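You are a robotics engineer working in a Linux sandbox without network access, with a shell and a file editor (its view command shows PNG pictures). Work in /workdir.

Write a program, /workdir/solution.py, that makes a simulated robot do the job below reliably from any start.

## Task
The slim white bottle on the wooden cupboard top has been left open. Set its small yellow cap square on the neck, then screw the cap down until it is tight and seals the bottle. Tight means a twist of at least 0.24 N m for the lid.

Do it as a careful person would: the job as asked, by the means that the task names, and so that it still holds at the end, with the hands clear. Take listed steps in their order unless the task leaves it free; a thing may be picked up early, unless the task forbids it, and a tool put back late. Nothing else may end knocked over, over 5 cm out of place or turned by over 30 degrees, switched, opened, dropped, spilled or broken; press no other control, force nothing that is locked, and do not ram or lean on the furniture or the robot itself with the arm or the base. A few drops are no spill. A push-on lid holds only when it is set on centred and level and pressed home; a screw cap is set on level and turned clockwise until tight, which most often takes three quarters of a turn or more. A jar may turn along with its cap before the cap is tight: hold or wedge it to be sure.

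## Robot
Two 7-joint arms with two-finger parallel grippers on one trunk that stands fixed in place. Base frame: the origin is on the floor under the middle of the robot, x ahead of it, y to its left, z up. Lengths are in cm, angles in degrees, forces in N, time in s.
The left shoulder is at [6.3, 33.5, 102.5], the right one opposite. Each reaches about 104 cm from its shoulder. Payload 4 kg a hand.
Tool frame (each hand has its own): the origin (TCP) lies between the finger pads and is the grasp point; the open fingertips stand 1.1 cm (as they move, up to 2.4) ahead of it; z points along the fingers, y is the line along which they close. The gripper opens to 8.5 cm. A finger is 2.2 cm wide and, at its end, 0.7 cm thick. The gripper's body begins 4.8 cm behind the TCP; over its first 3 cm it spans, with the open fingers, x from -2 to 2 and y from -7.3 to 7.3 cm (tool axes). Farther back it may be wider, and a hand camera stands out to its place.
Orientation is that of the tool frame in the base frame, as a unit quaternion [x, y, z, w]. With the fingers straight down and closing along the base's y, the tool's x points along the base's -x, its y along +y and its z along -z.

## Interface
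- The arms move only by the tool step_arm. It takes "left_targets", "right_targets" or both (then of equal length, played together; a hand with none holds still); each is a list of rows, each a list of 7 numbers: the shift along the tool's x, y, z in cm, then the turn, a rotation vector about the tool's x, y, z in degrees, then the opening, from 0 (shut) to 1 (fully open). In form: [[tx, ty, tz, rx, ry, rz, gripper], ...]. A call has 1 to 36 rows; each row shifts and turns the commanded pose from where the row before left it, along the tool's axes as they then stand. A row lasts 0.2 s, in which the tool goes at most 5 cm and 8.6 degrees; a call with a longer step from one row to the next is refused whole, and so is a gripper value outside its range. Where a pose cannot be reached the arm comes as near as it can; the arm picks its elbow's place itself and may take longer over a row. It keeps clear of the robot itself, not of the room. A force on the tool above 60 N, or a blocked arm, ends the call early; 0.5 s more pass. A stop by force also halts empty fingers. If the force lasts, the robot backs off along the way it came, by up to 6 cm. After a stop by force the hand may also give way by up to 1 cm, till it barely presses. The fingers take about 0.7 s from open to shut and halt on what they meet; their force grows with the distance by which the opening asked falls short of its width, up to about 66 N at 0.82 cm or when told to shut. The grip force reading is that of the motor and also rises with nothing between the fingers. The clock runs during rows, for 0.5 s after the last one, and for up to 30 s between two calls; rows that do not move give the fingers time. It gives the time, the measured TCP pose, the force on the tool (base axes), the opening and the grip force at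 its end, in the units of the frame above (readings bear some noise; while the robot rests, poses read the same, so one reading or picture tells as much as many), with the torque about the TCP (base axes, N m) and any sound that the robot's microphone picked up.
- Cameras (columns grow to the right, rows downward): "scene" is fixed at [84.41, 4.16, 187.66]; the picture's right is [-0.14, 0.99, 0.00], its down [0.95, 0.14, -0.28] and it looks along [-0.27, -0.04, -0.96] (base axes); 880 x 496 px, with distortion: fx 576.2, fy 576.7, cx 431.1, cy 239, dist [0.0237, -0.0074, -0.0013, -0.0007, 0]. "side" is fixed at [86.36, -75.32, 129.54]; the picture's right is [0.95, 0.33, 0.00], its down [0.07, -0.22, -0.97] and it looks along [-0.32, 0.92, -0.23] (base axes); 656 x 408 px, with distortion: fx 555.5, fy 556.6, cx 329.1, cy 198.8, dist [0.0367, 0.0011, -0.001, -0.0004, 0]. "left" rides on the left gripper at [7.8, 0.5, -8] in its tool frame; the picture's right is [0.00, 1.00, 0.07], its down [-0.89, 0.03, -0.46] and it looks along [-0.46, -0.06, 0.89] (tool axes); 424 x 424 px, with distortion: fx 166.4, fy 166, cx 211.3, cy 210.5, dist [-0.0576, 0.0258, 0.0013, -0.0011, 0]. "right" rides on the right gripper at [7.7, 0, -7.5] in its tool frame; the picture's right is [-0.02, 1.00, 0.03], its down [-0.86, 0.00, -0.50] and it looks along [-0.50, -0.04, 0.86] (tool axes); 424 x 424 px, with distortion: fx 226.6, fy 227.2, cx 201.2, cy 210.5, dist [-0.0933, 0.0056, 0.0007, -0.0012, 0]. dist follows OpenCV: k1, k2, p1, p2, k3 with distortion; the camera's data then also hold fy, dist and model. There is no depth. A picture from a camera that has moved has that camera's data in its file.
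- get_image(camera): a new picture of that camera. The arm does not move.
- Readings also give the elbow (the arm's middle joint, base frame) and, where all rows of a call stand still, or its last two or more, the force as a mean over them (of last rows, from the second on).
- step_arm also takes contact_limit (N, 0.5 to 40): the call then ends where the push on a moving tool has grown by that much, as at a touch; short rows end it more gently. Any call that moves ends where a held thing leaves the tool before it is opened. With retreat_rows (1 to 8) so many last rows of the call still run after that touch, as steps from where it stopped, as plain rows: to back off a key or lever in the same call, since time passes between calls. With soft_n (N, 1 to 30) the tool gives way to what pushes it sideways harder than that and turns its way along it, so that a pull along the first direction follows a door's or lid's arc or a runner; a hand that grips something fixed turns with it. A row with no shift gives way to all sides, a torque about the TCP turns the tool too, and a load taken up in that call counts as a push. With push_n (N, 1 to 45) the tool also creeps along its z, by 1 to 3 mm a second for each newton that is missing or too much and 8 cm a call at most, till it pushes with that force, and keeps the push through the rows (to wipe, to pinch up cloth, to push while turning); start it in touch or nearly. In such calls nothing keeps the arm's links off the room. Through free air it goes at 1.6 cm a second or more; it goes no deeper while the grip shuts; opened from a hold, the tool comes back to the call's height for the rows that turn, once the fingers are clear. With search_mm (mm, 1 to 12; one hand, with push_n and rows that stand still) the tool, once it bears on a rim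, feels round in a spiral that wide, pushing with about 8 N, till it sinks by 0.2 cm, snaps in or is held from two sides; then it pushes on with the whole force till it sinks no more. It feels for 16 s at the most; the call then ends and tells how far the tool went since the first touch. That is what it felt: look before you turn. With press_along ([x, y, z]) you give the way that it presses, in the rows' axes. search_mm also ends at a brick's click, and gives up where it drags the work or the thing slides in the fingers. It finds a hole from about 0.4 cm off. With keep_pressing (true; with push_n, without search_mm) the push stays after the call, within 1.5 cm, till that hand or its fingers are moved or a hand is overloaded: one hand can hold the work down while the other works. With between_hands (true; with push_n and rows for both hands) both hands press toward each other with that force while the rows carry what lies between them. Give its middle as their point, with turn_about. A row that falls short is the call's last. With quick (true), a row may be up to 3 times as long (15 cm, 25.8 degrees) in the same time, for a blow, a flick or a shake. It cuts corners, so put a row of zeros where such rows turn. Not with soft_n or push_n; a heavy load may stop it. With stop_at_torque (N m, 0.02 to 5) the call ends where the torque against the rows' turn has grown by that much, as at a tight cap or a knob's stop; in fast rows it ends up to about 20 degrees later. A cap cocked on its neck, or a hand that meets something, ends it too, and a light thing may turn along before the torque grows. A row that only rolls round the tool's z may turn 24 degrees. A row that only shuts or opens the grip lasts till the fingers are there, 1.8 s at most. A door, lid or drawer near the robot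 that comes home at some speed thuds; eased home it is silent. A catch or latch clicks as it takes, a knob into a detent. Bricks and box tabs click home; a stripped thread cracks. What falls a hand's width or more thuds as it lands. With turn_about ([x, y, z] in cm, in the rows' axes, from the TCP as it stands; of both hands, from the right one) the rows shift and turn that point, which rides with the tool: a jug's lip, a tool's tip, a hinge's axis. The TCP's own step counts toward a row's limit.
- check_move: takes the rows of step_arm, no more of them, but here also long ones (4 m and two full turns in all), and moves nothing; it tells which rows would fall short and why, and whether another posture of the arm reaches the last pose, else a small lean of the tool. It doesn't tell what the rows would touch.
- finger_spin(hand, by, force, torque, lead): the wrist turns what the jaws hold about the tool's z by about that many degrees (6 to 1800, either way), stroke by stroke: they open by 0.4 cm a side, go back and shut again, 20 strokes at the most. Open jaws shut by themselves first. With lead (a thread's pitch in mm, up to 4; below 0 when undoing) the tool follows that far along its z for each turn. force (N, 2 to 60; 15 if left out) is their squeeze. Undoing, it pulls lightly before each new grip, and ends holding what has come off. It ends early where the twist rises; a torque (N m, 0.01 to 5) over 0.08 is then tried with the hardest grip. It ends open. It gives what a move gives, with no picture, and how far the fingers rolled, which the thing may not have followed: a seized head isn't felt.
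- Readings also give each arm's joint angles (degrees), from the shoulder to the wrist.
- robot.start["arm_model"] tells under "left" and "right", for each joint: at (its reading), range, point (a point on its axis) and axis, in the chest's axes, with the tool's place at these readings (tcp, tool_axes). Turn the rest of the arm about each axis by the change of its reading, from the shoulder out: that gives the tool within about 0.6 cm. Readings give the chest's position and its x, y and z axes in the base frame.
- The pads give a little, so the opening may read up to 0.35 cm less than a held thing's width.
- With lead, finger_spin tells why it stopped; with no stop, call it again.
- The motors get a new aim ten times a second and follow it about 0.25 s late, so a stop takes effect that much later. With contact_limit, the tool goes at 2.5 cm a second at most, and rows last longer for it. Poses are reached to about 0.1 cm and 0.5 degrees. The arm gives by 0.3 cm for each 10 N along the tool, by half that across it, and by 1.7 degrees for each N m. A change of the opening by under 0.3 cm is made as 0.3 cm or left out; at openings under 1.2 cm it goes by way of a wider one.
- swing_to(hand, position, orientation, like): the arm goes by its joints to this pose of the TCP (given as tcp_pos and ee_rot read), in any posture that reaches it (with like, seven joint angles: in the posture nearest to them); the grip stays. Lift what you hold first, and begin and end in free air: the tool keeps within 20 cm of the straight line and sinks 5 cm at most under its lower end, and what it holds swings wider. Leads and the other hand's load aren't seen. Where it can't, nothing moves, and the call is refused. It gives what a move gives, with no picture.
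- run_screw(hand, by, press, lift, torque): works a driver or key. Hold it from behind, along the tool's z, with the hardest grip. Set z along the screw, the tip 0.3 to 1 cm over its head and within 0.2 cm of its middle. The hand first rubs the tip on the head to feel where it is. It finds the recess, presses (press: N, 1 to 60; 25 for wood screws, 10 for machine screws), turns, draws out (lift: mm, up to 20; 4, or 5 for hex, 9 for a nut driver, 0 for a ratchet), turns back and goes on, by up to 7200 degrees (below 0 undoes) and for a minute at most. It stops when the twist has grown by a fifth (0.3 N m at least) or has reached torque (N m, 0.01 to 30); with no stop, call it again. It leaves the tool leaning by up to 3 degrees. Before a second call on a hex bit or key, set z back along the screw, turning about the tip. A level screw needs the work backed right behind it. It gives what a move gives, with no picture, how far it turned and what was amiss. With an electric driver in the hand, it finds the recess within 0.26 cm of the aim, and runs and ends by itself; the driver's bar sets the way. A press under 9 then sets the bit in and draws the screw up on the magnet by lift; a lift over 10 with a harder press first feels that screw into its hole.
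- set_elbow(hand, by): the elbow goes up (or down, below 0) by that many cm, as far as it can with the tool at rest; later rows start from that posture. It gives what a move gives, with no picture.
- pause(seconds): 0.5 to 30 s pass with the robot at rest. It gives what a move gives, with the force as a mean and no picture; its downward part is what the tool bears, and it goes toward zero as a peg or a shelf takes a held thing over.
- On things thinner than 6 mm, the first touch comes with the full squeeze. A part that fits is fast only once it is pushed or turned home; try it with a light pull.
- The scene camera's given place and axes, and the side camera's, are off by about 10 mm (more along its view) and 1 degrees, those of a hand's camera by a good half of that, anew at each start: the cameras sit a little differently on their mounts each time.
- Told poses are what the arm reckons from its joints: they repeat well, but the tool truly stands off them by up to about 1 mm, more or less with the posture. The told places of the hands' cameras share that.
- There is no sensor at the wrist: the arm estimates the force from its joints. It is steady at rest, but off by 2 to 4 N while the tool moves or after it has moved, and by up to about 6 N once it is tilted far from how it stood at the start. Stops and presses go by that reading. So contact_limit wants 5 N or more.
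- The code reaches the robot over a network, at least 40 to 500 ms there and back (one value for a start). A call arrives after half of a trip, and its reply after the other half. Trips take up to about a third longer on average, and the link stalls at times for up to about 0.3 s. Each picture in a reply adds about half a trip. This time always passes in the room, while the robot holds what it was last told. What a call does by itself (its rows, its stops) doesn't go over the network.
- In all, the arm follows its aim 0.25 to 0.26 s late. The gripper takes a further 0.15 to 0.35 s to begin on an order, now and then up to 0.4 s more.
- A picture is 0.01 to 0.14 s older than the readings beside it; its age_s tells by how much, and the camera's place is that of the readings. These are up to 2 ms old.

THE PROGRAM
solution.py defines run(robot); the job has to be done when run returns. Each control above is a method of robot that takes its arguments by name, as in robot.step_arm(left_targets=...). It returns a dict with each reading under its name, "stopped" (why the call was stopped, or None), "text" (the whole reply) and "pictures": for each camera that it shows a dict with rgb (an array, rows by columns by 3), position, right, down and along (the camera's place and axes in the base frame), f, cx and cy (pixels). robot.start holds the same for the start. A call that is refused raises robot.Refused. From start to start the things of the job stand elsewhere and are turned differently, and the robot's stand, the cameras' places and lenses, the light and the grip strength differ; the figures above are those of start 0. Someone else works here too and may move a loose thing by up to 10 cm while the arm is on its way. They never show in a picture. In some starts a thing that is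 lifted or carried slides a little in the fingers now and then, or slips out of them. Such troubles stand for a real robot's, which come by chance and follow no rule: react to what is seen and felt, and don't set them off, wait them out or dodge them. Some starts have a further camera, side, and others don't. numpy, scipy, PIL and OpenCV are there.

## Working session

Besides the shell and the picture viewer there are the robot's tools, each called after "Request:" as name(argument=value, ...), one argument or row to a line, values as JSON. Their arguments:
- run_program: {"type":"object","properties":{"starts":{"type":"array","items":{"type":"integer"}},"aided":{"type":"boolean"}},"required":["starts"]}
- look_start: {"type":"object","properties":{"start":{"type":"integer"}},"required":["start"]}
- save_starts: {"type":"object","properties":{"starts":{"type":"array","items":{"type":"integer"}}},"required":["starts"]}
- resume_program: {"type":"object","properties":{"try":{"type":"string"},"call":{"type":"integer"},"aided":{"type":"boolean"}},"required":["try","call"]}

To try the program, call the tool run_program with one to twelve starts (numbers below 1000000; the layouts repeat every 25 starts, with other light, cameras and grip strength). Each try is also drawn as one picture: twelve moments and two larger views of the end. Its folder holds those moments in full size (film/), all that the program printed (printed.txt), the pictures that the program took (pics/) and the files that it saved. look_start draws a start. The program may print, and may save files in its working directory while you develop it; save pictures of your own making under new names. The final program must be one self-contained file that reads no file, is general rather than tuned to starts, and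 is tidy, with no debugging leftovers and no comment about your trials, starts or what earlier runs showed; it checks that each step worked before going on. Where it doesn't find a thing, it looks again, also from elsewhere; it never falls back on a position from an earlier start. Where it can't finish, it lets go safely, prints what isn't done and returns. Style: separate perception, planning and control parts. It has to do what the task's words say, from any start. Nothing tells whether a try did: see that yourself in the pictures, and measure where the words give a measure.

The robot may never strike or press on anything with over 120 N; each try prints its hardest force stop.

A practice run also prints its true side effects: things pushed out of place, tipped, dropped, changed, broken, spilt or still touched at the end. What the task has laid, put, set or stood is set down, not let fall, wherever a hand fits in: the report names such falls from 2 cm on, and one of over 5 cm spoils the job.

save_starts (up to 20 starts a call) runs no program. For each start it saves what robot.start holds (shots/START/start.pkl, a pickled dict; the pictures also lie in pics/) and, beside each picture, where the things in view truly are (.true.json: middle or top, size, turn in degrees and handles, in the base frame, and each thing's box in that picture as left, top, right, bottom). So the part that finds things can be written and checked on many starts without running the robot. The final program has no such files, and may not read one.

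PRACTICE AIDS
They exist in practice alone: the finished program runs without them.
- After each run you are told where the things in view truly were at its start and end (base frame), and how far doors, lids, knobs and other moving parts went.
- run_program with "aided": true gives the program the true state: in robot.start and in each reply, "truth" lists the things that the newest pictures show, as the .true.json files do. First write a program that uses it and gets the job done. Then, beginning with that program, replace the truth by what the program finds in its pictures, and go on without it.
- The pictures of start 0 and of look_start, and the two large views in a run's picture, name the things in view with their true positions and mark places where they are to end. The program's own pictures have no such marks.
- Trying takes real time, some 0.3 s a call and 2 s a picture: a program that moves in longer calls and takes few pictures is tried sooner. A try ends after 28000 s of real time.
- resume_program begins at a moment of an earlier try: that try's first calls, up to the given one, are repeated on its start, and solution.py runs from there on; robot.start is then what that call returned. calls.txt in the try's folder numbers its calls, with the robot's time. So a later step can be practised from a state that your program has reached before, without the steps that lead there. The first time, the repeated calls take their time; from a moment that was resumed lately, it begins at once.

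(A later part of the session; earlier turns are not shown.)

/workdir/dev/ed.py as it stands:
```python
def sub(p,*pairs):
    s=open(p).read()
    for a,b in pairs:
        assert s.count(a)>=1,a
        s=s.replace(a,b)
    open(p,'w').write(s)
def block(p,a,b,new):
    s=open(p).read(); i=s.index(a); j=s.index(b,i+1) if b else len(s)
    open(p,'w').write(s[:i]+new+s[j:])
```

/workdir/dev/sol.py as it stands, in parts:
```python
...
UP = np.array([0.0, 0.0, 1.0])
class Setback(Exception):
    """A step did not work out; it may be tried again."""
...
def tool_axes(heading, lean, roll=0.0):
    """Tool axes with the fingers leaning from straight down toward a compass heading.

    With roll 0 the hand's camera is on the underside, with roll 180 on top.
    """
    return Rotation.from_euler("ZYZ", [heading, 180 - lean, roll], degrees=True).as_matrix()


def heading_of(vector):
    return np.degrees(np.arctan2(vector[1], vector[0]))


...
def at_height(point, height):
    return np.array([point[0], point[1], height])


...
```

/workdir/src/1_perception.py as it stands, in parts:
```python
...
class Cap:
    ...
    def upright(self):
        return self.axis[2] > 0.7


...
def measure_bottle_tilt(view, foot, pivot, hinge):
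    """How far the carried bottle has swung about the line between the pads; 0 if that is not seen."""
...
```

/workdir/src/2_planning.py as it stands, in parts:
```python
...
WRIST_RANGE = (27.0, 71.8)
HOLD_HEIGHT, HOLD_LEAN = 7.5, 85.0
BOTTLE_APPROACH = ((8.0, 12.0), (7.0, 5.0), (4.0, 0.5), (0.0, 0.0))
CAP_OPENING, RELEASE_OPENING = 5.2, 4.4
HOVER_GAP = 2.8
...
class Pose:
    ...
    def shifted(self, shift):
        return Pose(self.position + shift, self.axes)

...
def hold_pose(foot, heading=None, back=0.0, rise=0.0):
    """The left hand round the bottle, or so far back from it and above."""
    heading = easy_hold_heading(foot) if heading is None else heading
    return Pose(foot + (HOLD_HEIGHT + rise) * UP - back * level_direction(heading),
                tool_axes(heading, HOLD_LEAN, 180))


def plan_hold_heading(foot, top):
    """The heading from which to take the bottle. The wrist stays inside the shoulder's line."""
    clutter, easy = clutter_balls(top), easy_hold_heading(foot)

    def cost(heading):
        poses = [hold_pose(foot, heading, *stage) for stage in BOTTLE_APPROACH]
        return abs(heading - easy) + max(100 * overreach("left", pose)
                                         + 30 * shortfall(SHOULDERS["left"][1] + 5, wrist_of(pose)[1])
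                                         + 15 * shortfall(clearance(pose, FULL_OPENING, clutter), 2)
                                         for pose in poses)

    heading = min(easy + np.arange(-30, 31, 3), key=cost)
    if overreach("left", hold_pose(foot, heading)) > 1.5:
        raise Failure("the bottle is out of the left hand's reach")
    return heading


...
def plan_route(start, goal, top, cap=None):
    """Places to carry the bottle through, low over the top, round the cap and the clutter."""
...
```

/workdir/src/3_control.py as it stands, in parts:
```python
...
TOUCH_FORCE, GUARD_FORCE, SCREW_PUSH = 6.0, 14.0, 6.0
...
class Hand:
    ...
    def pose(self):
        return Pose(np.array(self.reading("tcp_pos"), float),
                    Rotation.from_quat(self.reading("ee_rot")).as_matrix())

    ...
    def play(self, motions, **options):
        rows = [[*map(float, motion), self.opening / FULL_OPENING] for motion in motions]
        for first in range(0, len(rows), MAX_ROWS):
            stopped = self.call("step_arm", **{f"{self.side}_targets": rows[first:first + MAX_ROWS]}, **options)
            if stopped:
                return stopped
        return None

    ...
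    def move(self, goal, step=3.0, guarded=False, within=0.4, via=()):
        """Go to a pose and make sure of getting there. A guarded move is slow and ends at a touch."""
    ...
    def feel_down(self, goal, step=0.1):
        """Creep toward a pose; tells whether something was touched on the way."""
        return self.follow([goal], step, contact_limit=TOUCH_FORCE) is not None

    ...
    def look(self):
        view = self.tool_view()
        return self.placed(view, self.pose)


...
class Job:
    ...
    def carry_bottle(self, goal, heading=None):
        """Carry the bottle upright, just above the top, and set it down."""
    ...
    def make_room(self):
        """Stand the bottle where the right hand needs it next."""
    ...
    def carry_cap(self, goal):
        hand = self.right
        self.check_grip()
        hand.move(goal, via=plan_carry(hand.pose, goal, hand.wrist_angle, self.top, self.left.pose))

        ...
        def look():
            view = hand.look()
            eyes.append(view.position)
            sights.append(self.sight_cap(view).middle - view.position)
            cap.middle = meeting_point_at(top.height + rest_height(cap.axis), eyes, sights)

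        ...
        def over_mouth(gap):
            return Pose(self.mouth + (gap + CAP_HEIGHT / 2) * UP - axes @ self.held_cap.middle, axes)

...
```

```bash
cd /workdir; sed -n 1,330p src/3_control.py
```

```text
# ------------------------------------------------------------------------------------------------
# Control
# ------------------------------------------------------------------------------------------------

MAX_ROWS = 36
TOUCH_FORCE, GUARD_FORCE, SCREW_PUSH = 6.0, 14.0, 6.0
BOTTLE_SQUEEZE, FIRM_SQUEEZE = 24.0, 42.0
PINCH_BITE, SCREW_BITE = 0.55, 0.75
SEAL_TWIST, ENOUGH_TWIST, WANTED_TWIST = 0.15, 0.3, 0.45
GIVE_PER_TWIST = 1.7
LEAST_TURN, MOST_TURN = 120.0, 1100.0


def motions_between(start, goal, step):
    """The rows that lead straight from one pose to another, by about step cm each."""
    shift = goal.position - start.position
    turn = start.turn_to(goal).round(4)
    only_rolls = not np.any(shift) and not np.any(turn[:2])
    count = int(max(np.linalg.norm(shift) / step, np.linalg.norm(turn) / (20 if only_rolls else 7))) + 1
    return [[*(shift / count) @ start.axes @ rotation(turn * row / count), *(turn / count)] for row in range(count)]


class Hand:
    """One arm, its gripper and its camera. Both hands share the newest readings."""

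    def __init__(self, robot, readings, side):
        self.robot, self.readings, self.side = robot, readings, side
        self.opening = min(self.reading("grip_width"), FULL_OPENING)
        self.mount_turn, self.mount_shift = np.eye(3), np.zeros(3)

    def reading(self, name):
        return self.readings[f"{self.side}_{name}"]

    @property
    def pose(self):
        return Pose(np.array(self.reading("tcp_pos"), float),
                    Rotation.from_quat(self.reading("ee_rot")).as_matrix())

    @property
    def wrist_angle(self):
        return self.reading("joint angles")[6]

    @property
    def out_of_posture(self):
        return np.abs(np.subtract(self.reading("joint angles"), POSTURES[self.side])).max() > 50

    @property
    def holds(self):
        return self.reading("gripper_force") > 6 and self.reading("grip_width") > self.opening + 0.12

    def call(self, name, **arguments):
        """Run a control; returns why it was stopped, or None."""
        try:
            reply = getattr(self.robot, name)(**arguments)
        except self.robot.Refused as refusal:
            raise Setback(f"{name} was refused: {refusal}") from refusal
        self.readings.update(reply)
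        if "left the tool" in (reply["stopped"] or ""):
            raise Slip("a held thing left the fingers")
        return reply["stopped"]

    def play(self, motions, **options):
        rows = [[*map(float, motion), self.opening / FULL_OPENING] for motion in motions]
        for first in range(0, len(rows), MAX_ROWS):
            stopped = self.call("step_arm", **{f"{self.side}_targets": rows[first:first + MAX_ROWS]}, **options)
            if stopped:
                return stopped
        return None

    def follow(self, poses, step, **options):
        """Go through some poses in one call; returns why it was stopped, or None."""
        legs = [motions_between(start, goal, step) for start, goal in zip([self.pose, *poses], poses)]
        return self.play(np.vstack([*legs, np.zeros(6)]), **options)

    def move(self, goal, step=3.0, guarded=False, within=0.4, via=()):
        """Go to a pose and make sure of getting there. A guarded move is slow and ends at a touch."""
        options = {"contact_limit": GUARD_FORCE} if guarded else {}
        for poses in ([*via, goal], [goal], [goal]):
            stopped = self.follow(poses, step, **options)
            if stopped:
                raise (Setback if guarded else Failure)(stopped)
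            miss = np.linalg.norm(self.pose.position - goal.position)
            if miss < within:
                break
        if miss > 0.6 or np.linalg.norm(self.pose.turn_to(goal)) > 3:
            raise Setback(f"the {self.side} hand fell short of its goal")

    def feel_down(self, goal, step=0.1):
        """Creep toward a pose; tells whether something was touched on the way."""
        return self.follow([goal], step, contact_limit=TOUCH_FORCE) is not None

    def swing_to_ready(self):
        """Take up the ready pose and posture. If there is no way from here, the next try starts elsewhere."""
        goal = READY[self.side]
        try:
            stopped = self.call("swing_to", hand=self.side, position=goal.position.tolist(), like=POSTURES[self.side],
                                orientation=Rotation.from_matrix(goal.axes).as_quat().tolist())
        except Setback:
            self.move(self.pose.shifted(UP).rolled(15))
            raise
        if stopped:
            raise Failure(stopped)
        if self.out_of_posture:
            raise Setback(f"the {self.side} arm is not in its ready posture")

    def roll(self, angle, step, **options):
        """Turn about the fingers' line; returns how far it went, and why it stopped or None."""
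        start, count = self.pose, int(np.ceil(abs(angle) / step))
        stopped = self.play([[0, 0, 0, 0, 0, angle / count]] * count, **options)
        return start.turn_to(self.pose)[2], stopped

    def set_opening(self, opening):
        self.opening = float(opening)
        self.play(np.zeros((2, 6)))

    def tool_view(self):
        """A new picture, with its camera as told in the tool frame."""
        picture = self.robot.get_image(camera=self.side)["pictures"][self.side]
        axes = np.array([picture[name] for name in ("right", "down", "along")]).T
        return View(picture, self.pose.local(np.array(picture["position"])), self.pose.axes.T @ axes)

    def placed(self, view, pose):
        """A view from the tool frame put into the base frame, its mounting error taken out."""
        view = View(view.picture, pose.place_of(view.position + self.mount_shift),
                    pose.axes @ self.mount_turn @ view.axes)
        view.cover(map(pose.place_of, gripper_parts(self.reading("grip_width"))))
        return view

    def look(self):
        view = self.tool_view()
        return self.placed(view, self.pose)


def persist(step, tries):
    """Run a step until it works."""
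    while True:
        try:
            return step()
        except Setback as setback:
            tries -= setback.weight
            if tries <= 0:
                raise Failure(str(setback)) from setback
            print(f"Trying again: {setback}")


class Job:
    """The steps of the job, and what is known so far."""

    def __init__(self, robot):
        readings = dict(robot.start)
        self.left, self.right = Hand(robot, readings, "left"), Hand(robot, readings, "right")
        self.top = None
        self.bottle = None      # the middle of its foot
        self.home = None        # where it stood, and the heading from which it was taken
        self.loose_cap = None   # the cap while it rests on the top
        self.held_cap = None    # the cap, in the tool frame, while the right hand carries it
        self.seated_cap = None  # the cap while it is on the neck
        self.mouth = None
        self.slack_axes = None  # the left hand's axes while nothing twists the bottle
        self.turned = 0.0
        self.tight = False

    def run(self):
        self.get_ready()
        persist(self.take_bottle, 5)
        self.home = (self.bottle, heading_of(self.left.pose.axes[:, 2]))
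        persist(self.close_bottle, 12)
        persist(self.clear_right_hand, 2)
        persist(self.return_bottle, 4)
        self.withdraw()
        self.check_result()

    def left_undone(self):
        if self.seated_cap is None:
            return "the cap is not on the bottle"
        return "the closed bottle is not known to stand in its place" if self.tight else "the cap is not tight"

    # Looking round

    def get_ready(self):
        """Swing to the ready poses; correct each camera by how it sees its fingers before and after."""
        for hand in (self.right, self.left):
            before = hand.tool_view()
            persist(hand.swing_to_ready, 6)
            hand.mount_turn, hand.mount_shift = find_mount_error([before, hand.tool_view()],
                                                                 hand.reading("grip_width"))

    def seek_bottle(self):
        """Find the bottle, and what else stands about, from as many lookouts as it takes."""
        views = [self.left.look()]
        for lookout in LOOKOUTS:
            self.right.move(lookout)
            views.append(self.right.look())
            foot = find_bottle(views) if len(views) > 2 else None
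            if foot is not None:
                self.right.move(LOOKOUTS[1])
                self.bottle, self.top = foot, find_worktop(views[0], views[1:], foot)
                return
        raise Setback("the bottle was not found")

    def scan_for_cap(self):
        for lookout in LOOKOUTS:
            self.right.move(lookout)
            spot = spot_cap(self.right.look(), self.top)
            if spot is not None:
                self.loose_cap = Cap(spot, UP if self.loose_cap is None else self.loose_cap.axis)
                return True
        return False

    def seek_cap(self):
        """Find the cap on the top, if need be with the left hand out of the way."""
        if not self.scan_for_cap():
            self.withdraw()
            if not self.scan_for_cap():
                raise Failure("the cap is nowhere to be seen on the top")
            persist(self.take_bottle, 3)

    def examine_cap(self):
        """See how the cap lies, from three sides."""
        above = raised(self.plan_pinch(), self.top.height + CARRY_HEIGHT)
        self.reach(above)
        views, angle = [self.right.look()], 90 if self.right.wrist_angle > 10 else -90
        for _ in range(2):
            self.right.roll(angle, 18)
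            views.append(self.right.look())
        self.right.roll(-2 * angle, 18)
        cap = find_cap_lie(views, self.top, self.loose_cap.middle)
        if cap is None:
            raise Setback("the cap is not where it was")
        self.loose_cap = cap

    def examine_end(self, expected):
        """See which end of a cap on its side is the closed one, unless it lies as it was put down."""
        cap = self.loose_cap
        evidence = expected @ cap.axis
        if abs(evidence) < 0.9:
            self.reach(plan_end_look(cap, self.top, self.left.pose))
            view = self.right.look()
            evidence = closedness(view, self.sight_cap(view))
        cap.axis = cap.axis if evidence > 0 else -cap.axis

    def sight_cap(self, view):
        cap = find_cap(view, self.top.height, self.loose_cap)
        if cap is None:
            raise Setback("the cap is not where it was")
        return cap

    def sight_bottle(self):
        foot = fit_bottle([self.left.look()], self.bottle, [1.8, 1.8, 1.0])
        if foot is None:
            raise Setback("the bottle is not where it was")
        self.bottle, self.top.height = foot, foot[2]

    def sight_neck(self, guess):
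        """The cap at or over the neck, as the two hands' cameras see it; also returns their views."""
        views = [self.left.look(), self.right.look()]
        self.check_grip()
        return measure_cap(views, guess, self.right.pose.axes[:, 1]), views

    def check_result(self):
        views = [self.left.look(), self.right.look()]
        if not any(shows_cap_on(view, self.bottle) for view in views):
            raise Failure("the capped bottle is not seen where it was put")
        print("Done: the bottle stands closed in its place.")

    # Holding and moving the bottle

    def take_bottle(self):
        """Close in on the bottle with a new look at each stage, and grip it."""
        self.seek_bottle()
        heading = plan_hold_heading(self.bottle, self.top)
        try:
            for stage in BOTTLE_APPROACH:
                self.left.move(hold_pose(self.bottle, heading, *stage), guarded=stage != BOTTLE_APPROACH[0])
                self.sight_bottle()
            self.grip_bottle(heading)
        except Setback:
            self.withdraw()
            raise

    def squeeze_bottle(self, force):
        """Shut the fingers little by little, so that the bottle is pressed no harder than need be."""
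        hand = self.left
        while hand.opening > 2 * BOTTLE_RADIUS - 1.5 and not (hand.holds and hand.reading("gripper_force") > force):
            hand.set_opening(min(hand.opening, 2 * BOTTLE_RADIUS - 0.34) - 0.31)

    def grip_bottle(self, heading):
        self.left.move(hold_pose(self.bottle, heading), guarded=True, within=0.12)
        self.squeeze_bottle(BOTTLE_SQUEEZE)
        if not self.left.holds:
            raise Setback("the bottle is not between the fingers")

    def regrip_bottle(self):
        """Let the bottle stand by itself, so that it is upright on the top, and grip it anew."""
        self.left.set_opening(FULL_OPENING)
        self.bottle = at_height(self.left.pose.position, self.bottle[2])
        try:
            self.sight_bottle()
            self.grip_bottle(heading_of(self.left.pose.axes[:, 2]))
        except Setback:
            self.withdraw()
            persist(self.take_bottle, 3)

    def carry_bottle(self, goal, heading=None):
        """Carry the bottle upright, just above the top, and set it down."""
        hand, lift = self.left, 0.7 * UP
        try:
            hand.move(hand.pose.shifted(lift), 0.3)
            for spot in plan_route(self.bottle, goal, self.top, self.loose_cap):
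                hand.move(hold_pose(spot, heading if spot is goal else None).shifted(lift), guarded=True)
        finally:
            hand.feel_down(Pose(at_height(hand.pose.position, goal[2] + HOLD_HEIGHT - 0.15), hand.pose.axes))
        self.bottle = goal

    def make_room(self):
        """Stand the bottle where the right hand needs it next."""
        goal = plan_stand(self.bottle, self.top, self.loose_cap)
        if level_distance(goal, self.bottle) > 0.5:
            self.right.move(raised(self.right.pose, self.top.height + TRANSIT_HEIGHT + 2))
            try:
                self.carry_bottle(at_height(goal, self.bottle[2]))
            finally:
                self.regrip_bottle()

    def return_bottle(self):
        goal, heading = self.home
        if level_distance(goal, self.bottle) > 1:
            try:
                self.carry_bottle(at_height(goal, self.bottle[2]), heading)
            except Setback:
```

```bash
cd /workdir; sed -n '331,$p' src/3_control.py
```

```text
                self.regrip_bottle()
                raise

    # Fetching the cap

    def close_bottle(self):
        self.clear_right_hand()
        if self.seated_cap is None or not shows_cap_on(self.left.look(), self.bottle):
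            self.seated_cap = None
            self.fetch_cap()
            persist(self.make_room, 3)
            self.seat_cap()
        self.screw_cap()

    def fetch_cap(self):
        """Take the cap with its open end down; if it lies otherwise, turn it over first."""
        for _ in range(8):
            self.seek_cap()
            self.make_room()
            expected = self.loose_cap.axis
            self.examine_cap()
            self.make_room()
            if lies_on_side(self.loose_cap.axis):
                self.examine_end(expected)
            cap, axes = self.loose_cap, self.plan_pinch().axes
            put_axes = axes if cap.upright else plan_put_axes(cap, axes)[1]
            self.take_cap(axes, put_axes)
            if cap.upright:
                return
            self.put_cap_down(put_axes)
        raise Failure("the cap could not be turned open end down")

    def plan_pinch(self):
        return best_pinch(cap_pinches(self.loose_cap, self.top), self.left.pose)[1]

    def reach(self, goal):
        """Bring the right hand to a pose, passing high enough to clear what is on the way."""
        hand = self.right
        hand.move(goal, via=way_over(hand.pose, goal, self.top.height + TRANSIT_HEIGHT, hand.wrist_angle))

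    def carry_cap(self, goal):
        hand = self.right
        self.check_grip()
        hand.move(goal, via=plan_carry(hand.pose, goal, hand.wrist_angle, self.top, self.left.pose))

    def check_grip(self):
        if self.held_cap is not None and not self.right.holds:
            raise Slip("the cap is no longer in the fingers")

    def take_cap(self, axes, put_axes):
        """Come down on the cap with a new look at each stage, feel for the top, and pinch the cap."""
        hand, top, cap = self.right, self.top, self.loose_cap
        eyes, sights = [], []

        def pinch():
            return turning_pinch(cap, top.height, axes, put_axes)

        def look():
            view = hand.look()
            eyes.append(view.position)
            sights.append(self.sight_cap(view).middle - view.position)
            cap.middle = meeting_point_at(top.height + rest_height(cap.axis), eyes, sights)

        self.reach(raised(pinch(), top.height + 12))
        look()
        hand.move(raised(pinch(), top.height + 6.5))
        look()
        hand.move(pinch().shifted(0.6 * UP), guarded=True)
        touched = hand.feel_down(pinch().shifted(-2.4 * UP))
        felt = lowest_fingertip(hand.pose, hand.reading("grip_width"))
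        if not touched or abs(felt - top.height) > 1.2:
            raise Setback("the fingers did not come down on the top")
        cap.middle[2] += felt - top.height
        top.height = felt
        hand.move(pinch(), 0.5)
        look()
        hand.move(pinch(), 0.5, within=0.1)
        self.pinch_cap(CAP_HEIGHT if abs(cap.axis @ axes[:, 1]) > 0.7 else 2 * CAP_RADIUS, PINCH_BITE)
        self.held_cap, self.loose_cap = hand.pose.cap_in_hand(cap), None

    def pinch_cap(self, width, bite):
        self.right.set_opening(width - bite)
        if not self.right.holds or abs(self.right.reading("grip_width") - width) > 0.45:
            raise Setback("the cap is not between the fingers")

    def put_cap_down(self, axes):
        hand = self.right
        goal = plan_put(self.held_cap, axes, self.top, self.left.pose)
        self.carry_cap(goal.shifted(1.4 * UP))
        hand.feel_down(goal.shifted(-0.6 * UP), 0.2)
        self.held_cap, self.loose_cap = None, hand.pose.cap_in_room(self.held_cap)
        self.loose_cap.axis = settled(self.loose_cap.axis)
        hand.set_opening(hand.reading("grip_width") + 0.6)
        self.clear_right_hand()

    # Seating the cap and screwing it down

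    def seat_cap(self):
        """Bring the cap level over the mouth, as both cameras see them, and lower it on the neck."""
        hand = self.right
        self.mouth = self.bottle + BOTTLE_HEIGHT * UP
        axes = rotation((seating_heading(self.left.pose) - heading_of(hand.pose.axes[:, 2])) * UP) @ hand.pose.axes

        def over_mouth(gap):
            return Pose(self.mouth + (gap + CAP_HEIGHT / 2) * UP - axes @ self.held_cap.middle, axes)

        self.carry_cap(over_mouth(HOVER_GAP))
        for _ in range(4):
            cap, views = self.sight_neck(hand.pose.cap_in_room(self.held_cap))
            self.held_cap = hand.pose.cap_in_hand(cap)
            self.mouth = measure_mouth(views, self.mouth)
            tilt = turn_between(cap.axis, UP)
            axes = rotation(tilt) @ hand.pose.axes
            if np.linalg.norm(tilt) < 5 and level_distance(cap.middle, self.mouth) < 0.5:
                break
            hand.move(over_mouth(HOVER_GAP), 1.0)
        else:
            raise Setback("the cap does not come level over the mouth")
        hand.move(over_mouth(1.0), 1.0, within=0.08)
        hand.feel_down(over_mouth(-0.9), 0.16)
        if hand.holds and hand.pose.position[2] > over_mouth(0.2).position[2]:
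            hand.play(np.zeros((4, 6)), push_n=8, search_mm=5, press_along=(-UP @ hand.pose.axes).tolist())
        if not hand.holds or hand.pose.position[2] > over_mouth(0.2).position[2]:
            raise Setback("the cap did not go over the neck")
        self.held_cap, self.seated_cap, self.turned = None, hand.pose.cap_in_room(self.held_cap), 0.0
        hand.set_opening(RELEASE_OPENING)

    def grip_seated_cap(self):
        """Close the upright hand on the cap, centred on it and with the wrist wound back."""
        hand = self.right

        def grip():
            middle = self.seated_cap.middle
            return pinch_pose(middle, middle[2] - CAP_HEIGHT / 2 + 0.1, tool_axes(seating_heading(self.left.pose), 0))

        hand.set_opening(RELEASE_OPENING)
        if level_distance(hand.pose.position, self.mouth) > 3:
            self.reach(grip().shifted(2.5 * UP))
        hand.move(grip().shifted(0.1 * UP), 0.5, via=way_over(hand.pose, grip(), 0, hand.wrist_angle)[:-1])
        self.seated_cap, _ = self.sight_neck(self.seated_cap)
        hand.move(grip(), 0.5, within=0.06)
        self.slack_axes = self.left.pose.axes
        self.pinch_cap(2 * CAP_RADIUS, SCREW_BITE)

    def twist(self):
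        """The clockwise twist that the bottle passes on to the left hand, by how far that arm gives."""
        give = Rotation.from_matrix(self.left.pose.axes @ self.slack_axes.T).as_rotvec(degrees=True)
        return -give[2] / GIVE_PER_TWIST

    def screw_cap(self):
        hand = self.right
        self.grip_seated_cap()
        if not sits_square(self.seated_cap, self.mouth):
            self.take_cap_off("the cap sits askew on the neck")
        while self.turned < MOST_TURN:
            if hand.wrist_angle < -135 or not hand.holds:
                self.grip_seated_cap()
            angle, stopped = hand.roll(30, 2.5, push_n=SCREW_PUSH, stop_at_torque=0.5)
            self.turned += angle
            if not stopped and self.twist() < SEAL_TWIST:
                continue
            if self.turned < LEAST_TURN and self.twist() > ENOUGH_TWIST:
                self.take_cap_off("the cap binds before it is down")
            if self.turned >= LEAST_TURN and self.tighten():
                return
        self.take_cap_off("the cap turns without getting tight")

    def tighten(self):
        """Ease off, then turn in small steps with the hardest grip; tells whether the cap is tight."""
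        hand, twists = self.right, [0.0]
        hand.set_opening(RELEASE_OPENING)
        self.slack_axes = self.left.pose.axes
        hand.set_opening(0)
        while max(twists) < WANTED_TWIST and len(twists) <= 16 and hand.wrist_angle > -168:
            if len(twists) == 8:
                self.squeeze_bottle(FIRM_SQUEEZE)
            self.turned += hand.roll(2.5, 2.5)[0]
            twists.append(self.twist())
        hand.set_opening(RELEASE_OPENING)
        twist = max(twists) - max(self.twist(), 0)
        self.tight = twist >= ENOUGH_TWIST
        if self.tight:
            print(f"The cap is tight: {twist:.2f} N m after {self.turned:.0f} degrees.")
        return self.tight

    def take_cap_off(self, reason):
        """Undo a cap that did not go on properly and lift it off, so that it can be set on anew."""
        hand = self.right
        hand.roll(-min(self.turned + 15, 165 - hand.wrist_angle), 4)
        self.held_cap, self.seated_cap = hand.pose.cap_in_hand(self.seated_cap), None
        hand.move(raised(hand.pose, hand.pose.position[2] + 2), 0.2, guarded=True)
        raise Setback(reason)

    # Letting go

    def clear_right_hand(self):
        """Put down what the right hand carries, and bring it back to its ready pose."""
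        hand = self.right
        if self.held_cap is not None and hand.holds:
            axis = hand.pose.cap_in_room(self.held_cap).axis
            self.put_cap_down(rotation(turn_between(axis, settled(axis))) @ hand.pose.axes)
            return
        self.held_cap = None
        hand.set_opening(CAP_OPENING)
        self.reach(READY["right"])
        if hand.out_of_posture:
            hand.swing_to_ready()

    def withdraw(self):
        """Let go of the bottle and back the left hand away from it."""
        hand = self.left
        hand.set_opening(FULL_OPENING)
        height = hand.pose.position[2] - self.top.height - HOLD_HEIGHT
        start, backward = hand.pose, -level_direction(heading_of(hand.pose.axes[:, 2]))
        for back, rise in BOTTLE_APPROACH[-2::-1]:
            if rise > height - 2:
                hand.move(start.shifted((back if height < 2 else 0) * backward + max(rise - height, 0) * UP), 1.0)
        hand.move(READY["left"])

    def let_go(self):
        """Leave things as tidy as can be, with both hands empty."""
        steps = [self.clear_right_hand, self.return_bottle] if self.home and self.left.holds else []
        for step in [*steps, self.withdraw] if self.top else []:
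            try:
                step()
            except (Failure, Setback) as trouble:
                print(f"Could not tidy up: {trouble}")


def run(robot):
    job = Job(robot)
    try:
        job.run()
    except (Failure, Setback) as trouble:
        print(f"Not done: {job.left_undone()} ({trouble}).")
        job.let_go()
```

```bash
cd /workdir; cat dev/ed.py dev/tap.py dev/lg.sh dev/tw.sh; ls runs | tail -20
```

```text
def sub(p,*pairs):
    s=open(p).read()
    for a,b in pairs:
        assert s.count(a)>=1,a
        s=s.replace(a,b)
    open(p,'w').write(s)
def block(p,a,b,new):
    s=open(p).read(); i=s.index(a); j=s.index(b,i+1) if b else len(s)
    open(p,'w').write(s[:i]+new+s[j:])


# ---- development add-on ----
import pickle as _pk, time as _tm, traceback as _tb
np.set_printoptions(precision=2, suppress=True, linewidth=200)
_LOG = []
def _say(*a): _LOG.append(' '.join(str(x) for x in a))
def _short(x):
    if isinstance(x, np.ndarray): return str(x) if x.size < 8 else f'<{x.shape}>'
    if isinstance(x, (tuple, list)): return '(' + ' '.join(_short(y) for y in x) + ')'
    if isinstance(x, Pose): return f'Pose({x.position} hd {heading_of(x.axes[:,2]):.0f} lean {np.degrees(np.arccos(-.99999*x.axes[2,2])):.0f})'
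    if isinstance(x, Cap): return f'Cap({x.middle} {x.axis})'
    if isinstance(x, float): return f'{x:.2f}'
    return str(x)[:150]
def _wrap(owner, name, args=False):
    f = owner[name] if isinstance(owner, dict) else getattr(owner, name)
    def g(*a, **k):
        if args: _say('>>', name)
        t = _tm.process_time()
        try: r = f(*a, **k)
        except Exception as e:
            _say('  !', name, repr(e)); raise
        if not args or r is not None: _say('  =', name, _short(r), f'{_tm.process_time()-t:.1f}s')
        return r
    if isinstance(owner, dict): owner[name] = g
    else: setattr(owner, name, g)
for _n in list(globals()):
    if _n.startswith(('find_', 'measure_', 'plan_', 'fit_', 'spot_', 'shows_cap', 'closedness')) and _n not in ('find_edges', 'fit_cap', 'plan_put_axes', 'find_worktop', 'find_clutter'): _wrap(globals(), _n)
_TRUE = {}
for _n in list(vars(Job)):
    if not _n.startswith('_') and callable(getattr(Job, _n)): _wrap(Job, _n, _n not in ('twist', 'plan_pinch'))
class _Tap:
    def __init__(s, r): s.r = r; s.start = r.start; s.Refused = r.Refused; s.shots = []; s.last = dict(r.start); s.n = 0
    def __getattr__(s, name):
        def f(**k):
            s.n += 1
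            r = getattr(s.r, name)(**k); s.last.update(r); d = s.last
            tr = [(t['name'][:3], t['centre'], t['yaw'], t['tilt']) for t in r.get('truth', []) if t['name'][:3] == 'mic' or (t['name'] == 'lid' and max(t.get('size', [0])) > 2.6)]
            for t in tr: _TRUE[t[0]] = np.array(t[1]) - (6.65 * UP if t[0] == 'mic' else 0)
            if name == 'get_image':
                s.shots.append((str(s.n), k['camera'], {a: b for a, b in d.items() if a not in ('arm_model', 'text')})); _say(f' #{s.n} shot {len(s.shots)-1}', k['camera'], *tr)
            elif name != 'pause':
                h = k.get('hand') or ('left' if 'left_targets' in k else 'right')
                ex = [l[:130] for l in r['text'].split('\n') if not l.startswith(('left_', 'right_', 'chest', 'time', 'right joints', 'left joints'))]
                _say(f' #{s.n}', h[0].upper(), d['time'], d[h+'_tcp_pos'], 'F', d[h+'_contact_force'], 'w', d[h+'_grip_width'], d[h+'_gripper_force'], 'q67', d[h+'_joint angles'][5:], 'ey', d[h+'_elbow'][1], *ex)
            return r
        return f
_run = run
def run(robot):
    tap = _Tap(robot)
    try: _run(tap)
    finally:
        open('log.txt', 'w').write('\n'.join(_LOG) + '\n'); _pk.dump(tap.shots, open('shots.pkl', 'wb'))
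#!/bin/bash
# lg.sh RUN FROM N : compact log
grep -v 'fit_outline\|>> sight' /workdir/runs/$1/log.txt | sed -n "/$2/,\$p" | sed -e 's/ q67 \[[^]]*\] ey [-0-9.]*//' -e "s/[][,']//g" -e 's/stopped in row/STOP/; s/the force on the tool changed.*/force/; s/ 0.[0-9]s$//; s/(right hand)://; s/(left hand)://' | awk '/= twist/{printf " tw %s",$3; next} {printf "\n%s",$0}' | head -$3 | cut -c1-150
#!/bin/bash
for r in /workdir/runs/$1*; do echo -n "${r##*/} "; /workdir/dev/lg.sh ${r##*/} 'screw_cap' 4000 | sed '/return_bottle/,$d' | awk '/^>> (screw_cap|tighten|take_cap_off|squeeze|grip_seated)/{printf " %s:",substr($2,1,5)} /^ #.* R /{s=""; if($0~/STOP/)s="S"; if($(NF-1)=="tw")printf " %s%s",s,$NF; else if(s!="") printf " S"}' | sed 's/0\././g'; echo; done
024_start31
025_start27
025_start29
025_start31
026_start29
026_start40
026_start46
027_start10
027_start26
027_start28
027_start30
027_start32
027_start33
027_start34
027_start35
027_start36
027_start37
027_start38
027_start39
028_start33
```

```bash
cd /workdir/dev; cat > /tmp/e.py <<'EOF'
from ed import *
P='../src/2_planning.py'; C='../src/3_control.py'
sub(P,("HOLD_HEIGHT, HOLD_LEAN = 7.5, 85.0\n","HOLD_HEIGHT, HOLD_LEAN, BOTTLE_LIFT = 7.5, 85.0, 1.3\n"),
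('''def plan_hold_heading(foot, top):''','''def righted_hold(hold, tilt):
    """The hold, pitched against a tilt of the bottle as far as the wrist stays off the top."""
    return Pose(hold.position, tool_axes(heading_of(hold.axes[:, 2]), np.clip(HOLD_LEAN - tilt, 65, 92), 180))


def plan_hold_heading(foot, top):'''))
block(C,'    def carry_bottle(','    def make_room(','''    def carry_bottle(self, goal, heading=None):
        """Carry the bottle just above the top, and set it down upright."""
        hand = self.left
        try:
            hand.move(hand.pose.shifted(BOTTLE_LIFT * UP), 0.4)
            for spot in plan_route(self.bottle, goal, self.top, self.loose_cap):
                hand.move(hold_pose(spot, heading if spot is goal else None, rise=BOTTLE_LIFT), guarded=True)
            hold = hand.pose
            tilt = measure_bottle_tilt(hand.look(), hold.position - HOLD_HEIGHT * UP, hold.position, hold.axes[:, 1])
            if abs(tilt) > 5:
                hand.move(righted_hold(hold, tilt), guarded=True)
        finally:
            hand.feel_down(Pose(at_height(hand.pose.position, goal[2] + HOLD_HEIGHT - 0.15), hand.pose.axes), 0.15)
        self.bottle = goal

''')
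sub(C,('''        hand.move(over_mouth(1.0), 1.0, within=0.08)
        hand.feel_down(over_mouth(-0.9), 0.16)
        if hand.holds and hand.pose.position[2] > over_mouth(0.2).position[2]:
            hand.play(np.zeros((4, 6)), push_n=8, search_mm=5, press_along=(-UP @ hand.pose.axes).tolist())
        if not hand.holds or hand.pose.position[2] > over_mouth(0.2).position[2]:
            raise Setback("the cap did not go over the neck")
''','''        hand.move(over_mouth(1.0), 1.0, within=0.15)
        hand.feel_down(over_mouth(-0.9), 0.16)
        for search in ({}, {"search_mm": 5}):
            if hand.holds and rests_on_rim():
                hand.play(np.zeros((4, 6)), push_n=SEAT_PUSH, press_along=(-UP @ hand.pose.axes).tolist(), **search)
        if not hand.holds or rests_on_rim():
            raise Setback("the cap did not go over the neck")
'''),
('''        self.carry_cap(over_mouth(HOVER_GAP))
''','''        def rests_on_rim():
            return hand.pose.position[2] > over_mouth(0.2).position[2]

        self.carry_cap(over_mouth(HOVER_GAP))
'''),
("TOUCH_FORCE, GUARD_FORCE, SCREW_PUSH = 6.0, 14.0, 6.0","TOUCH_FORCE, GUARD_FORCE, SEAT_PUSH, SCREW_PUSH = 6.0, 14.0, 8.0, 6.0"))
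EOF
PYTHONPATH=. python3 /tmp/e.py; cd ..; ./build.sh dev
```

```text
(no output)
```

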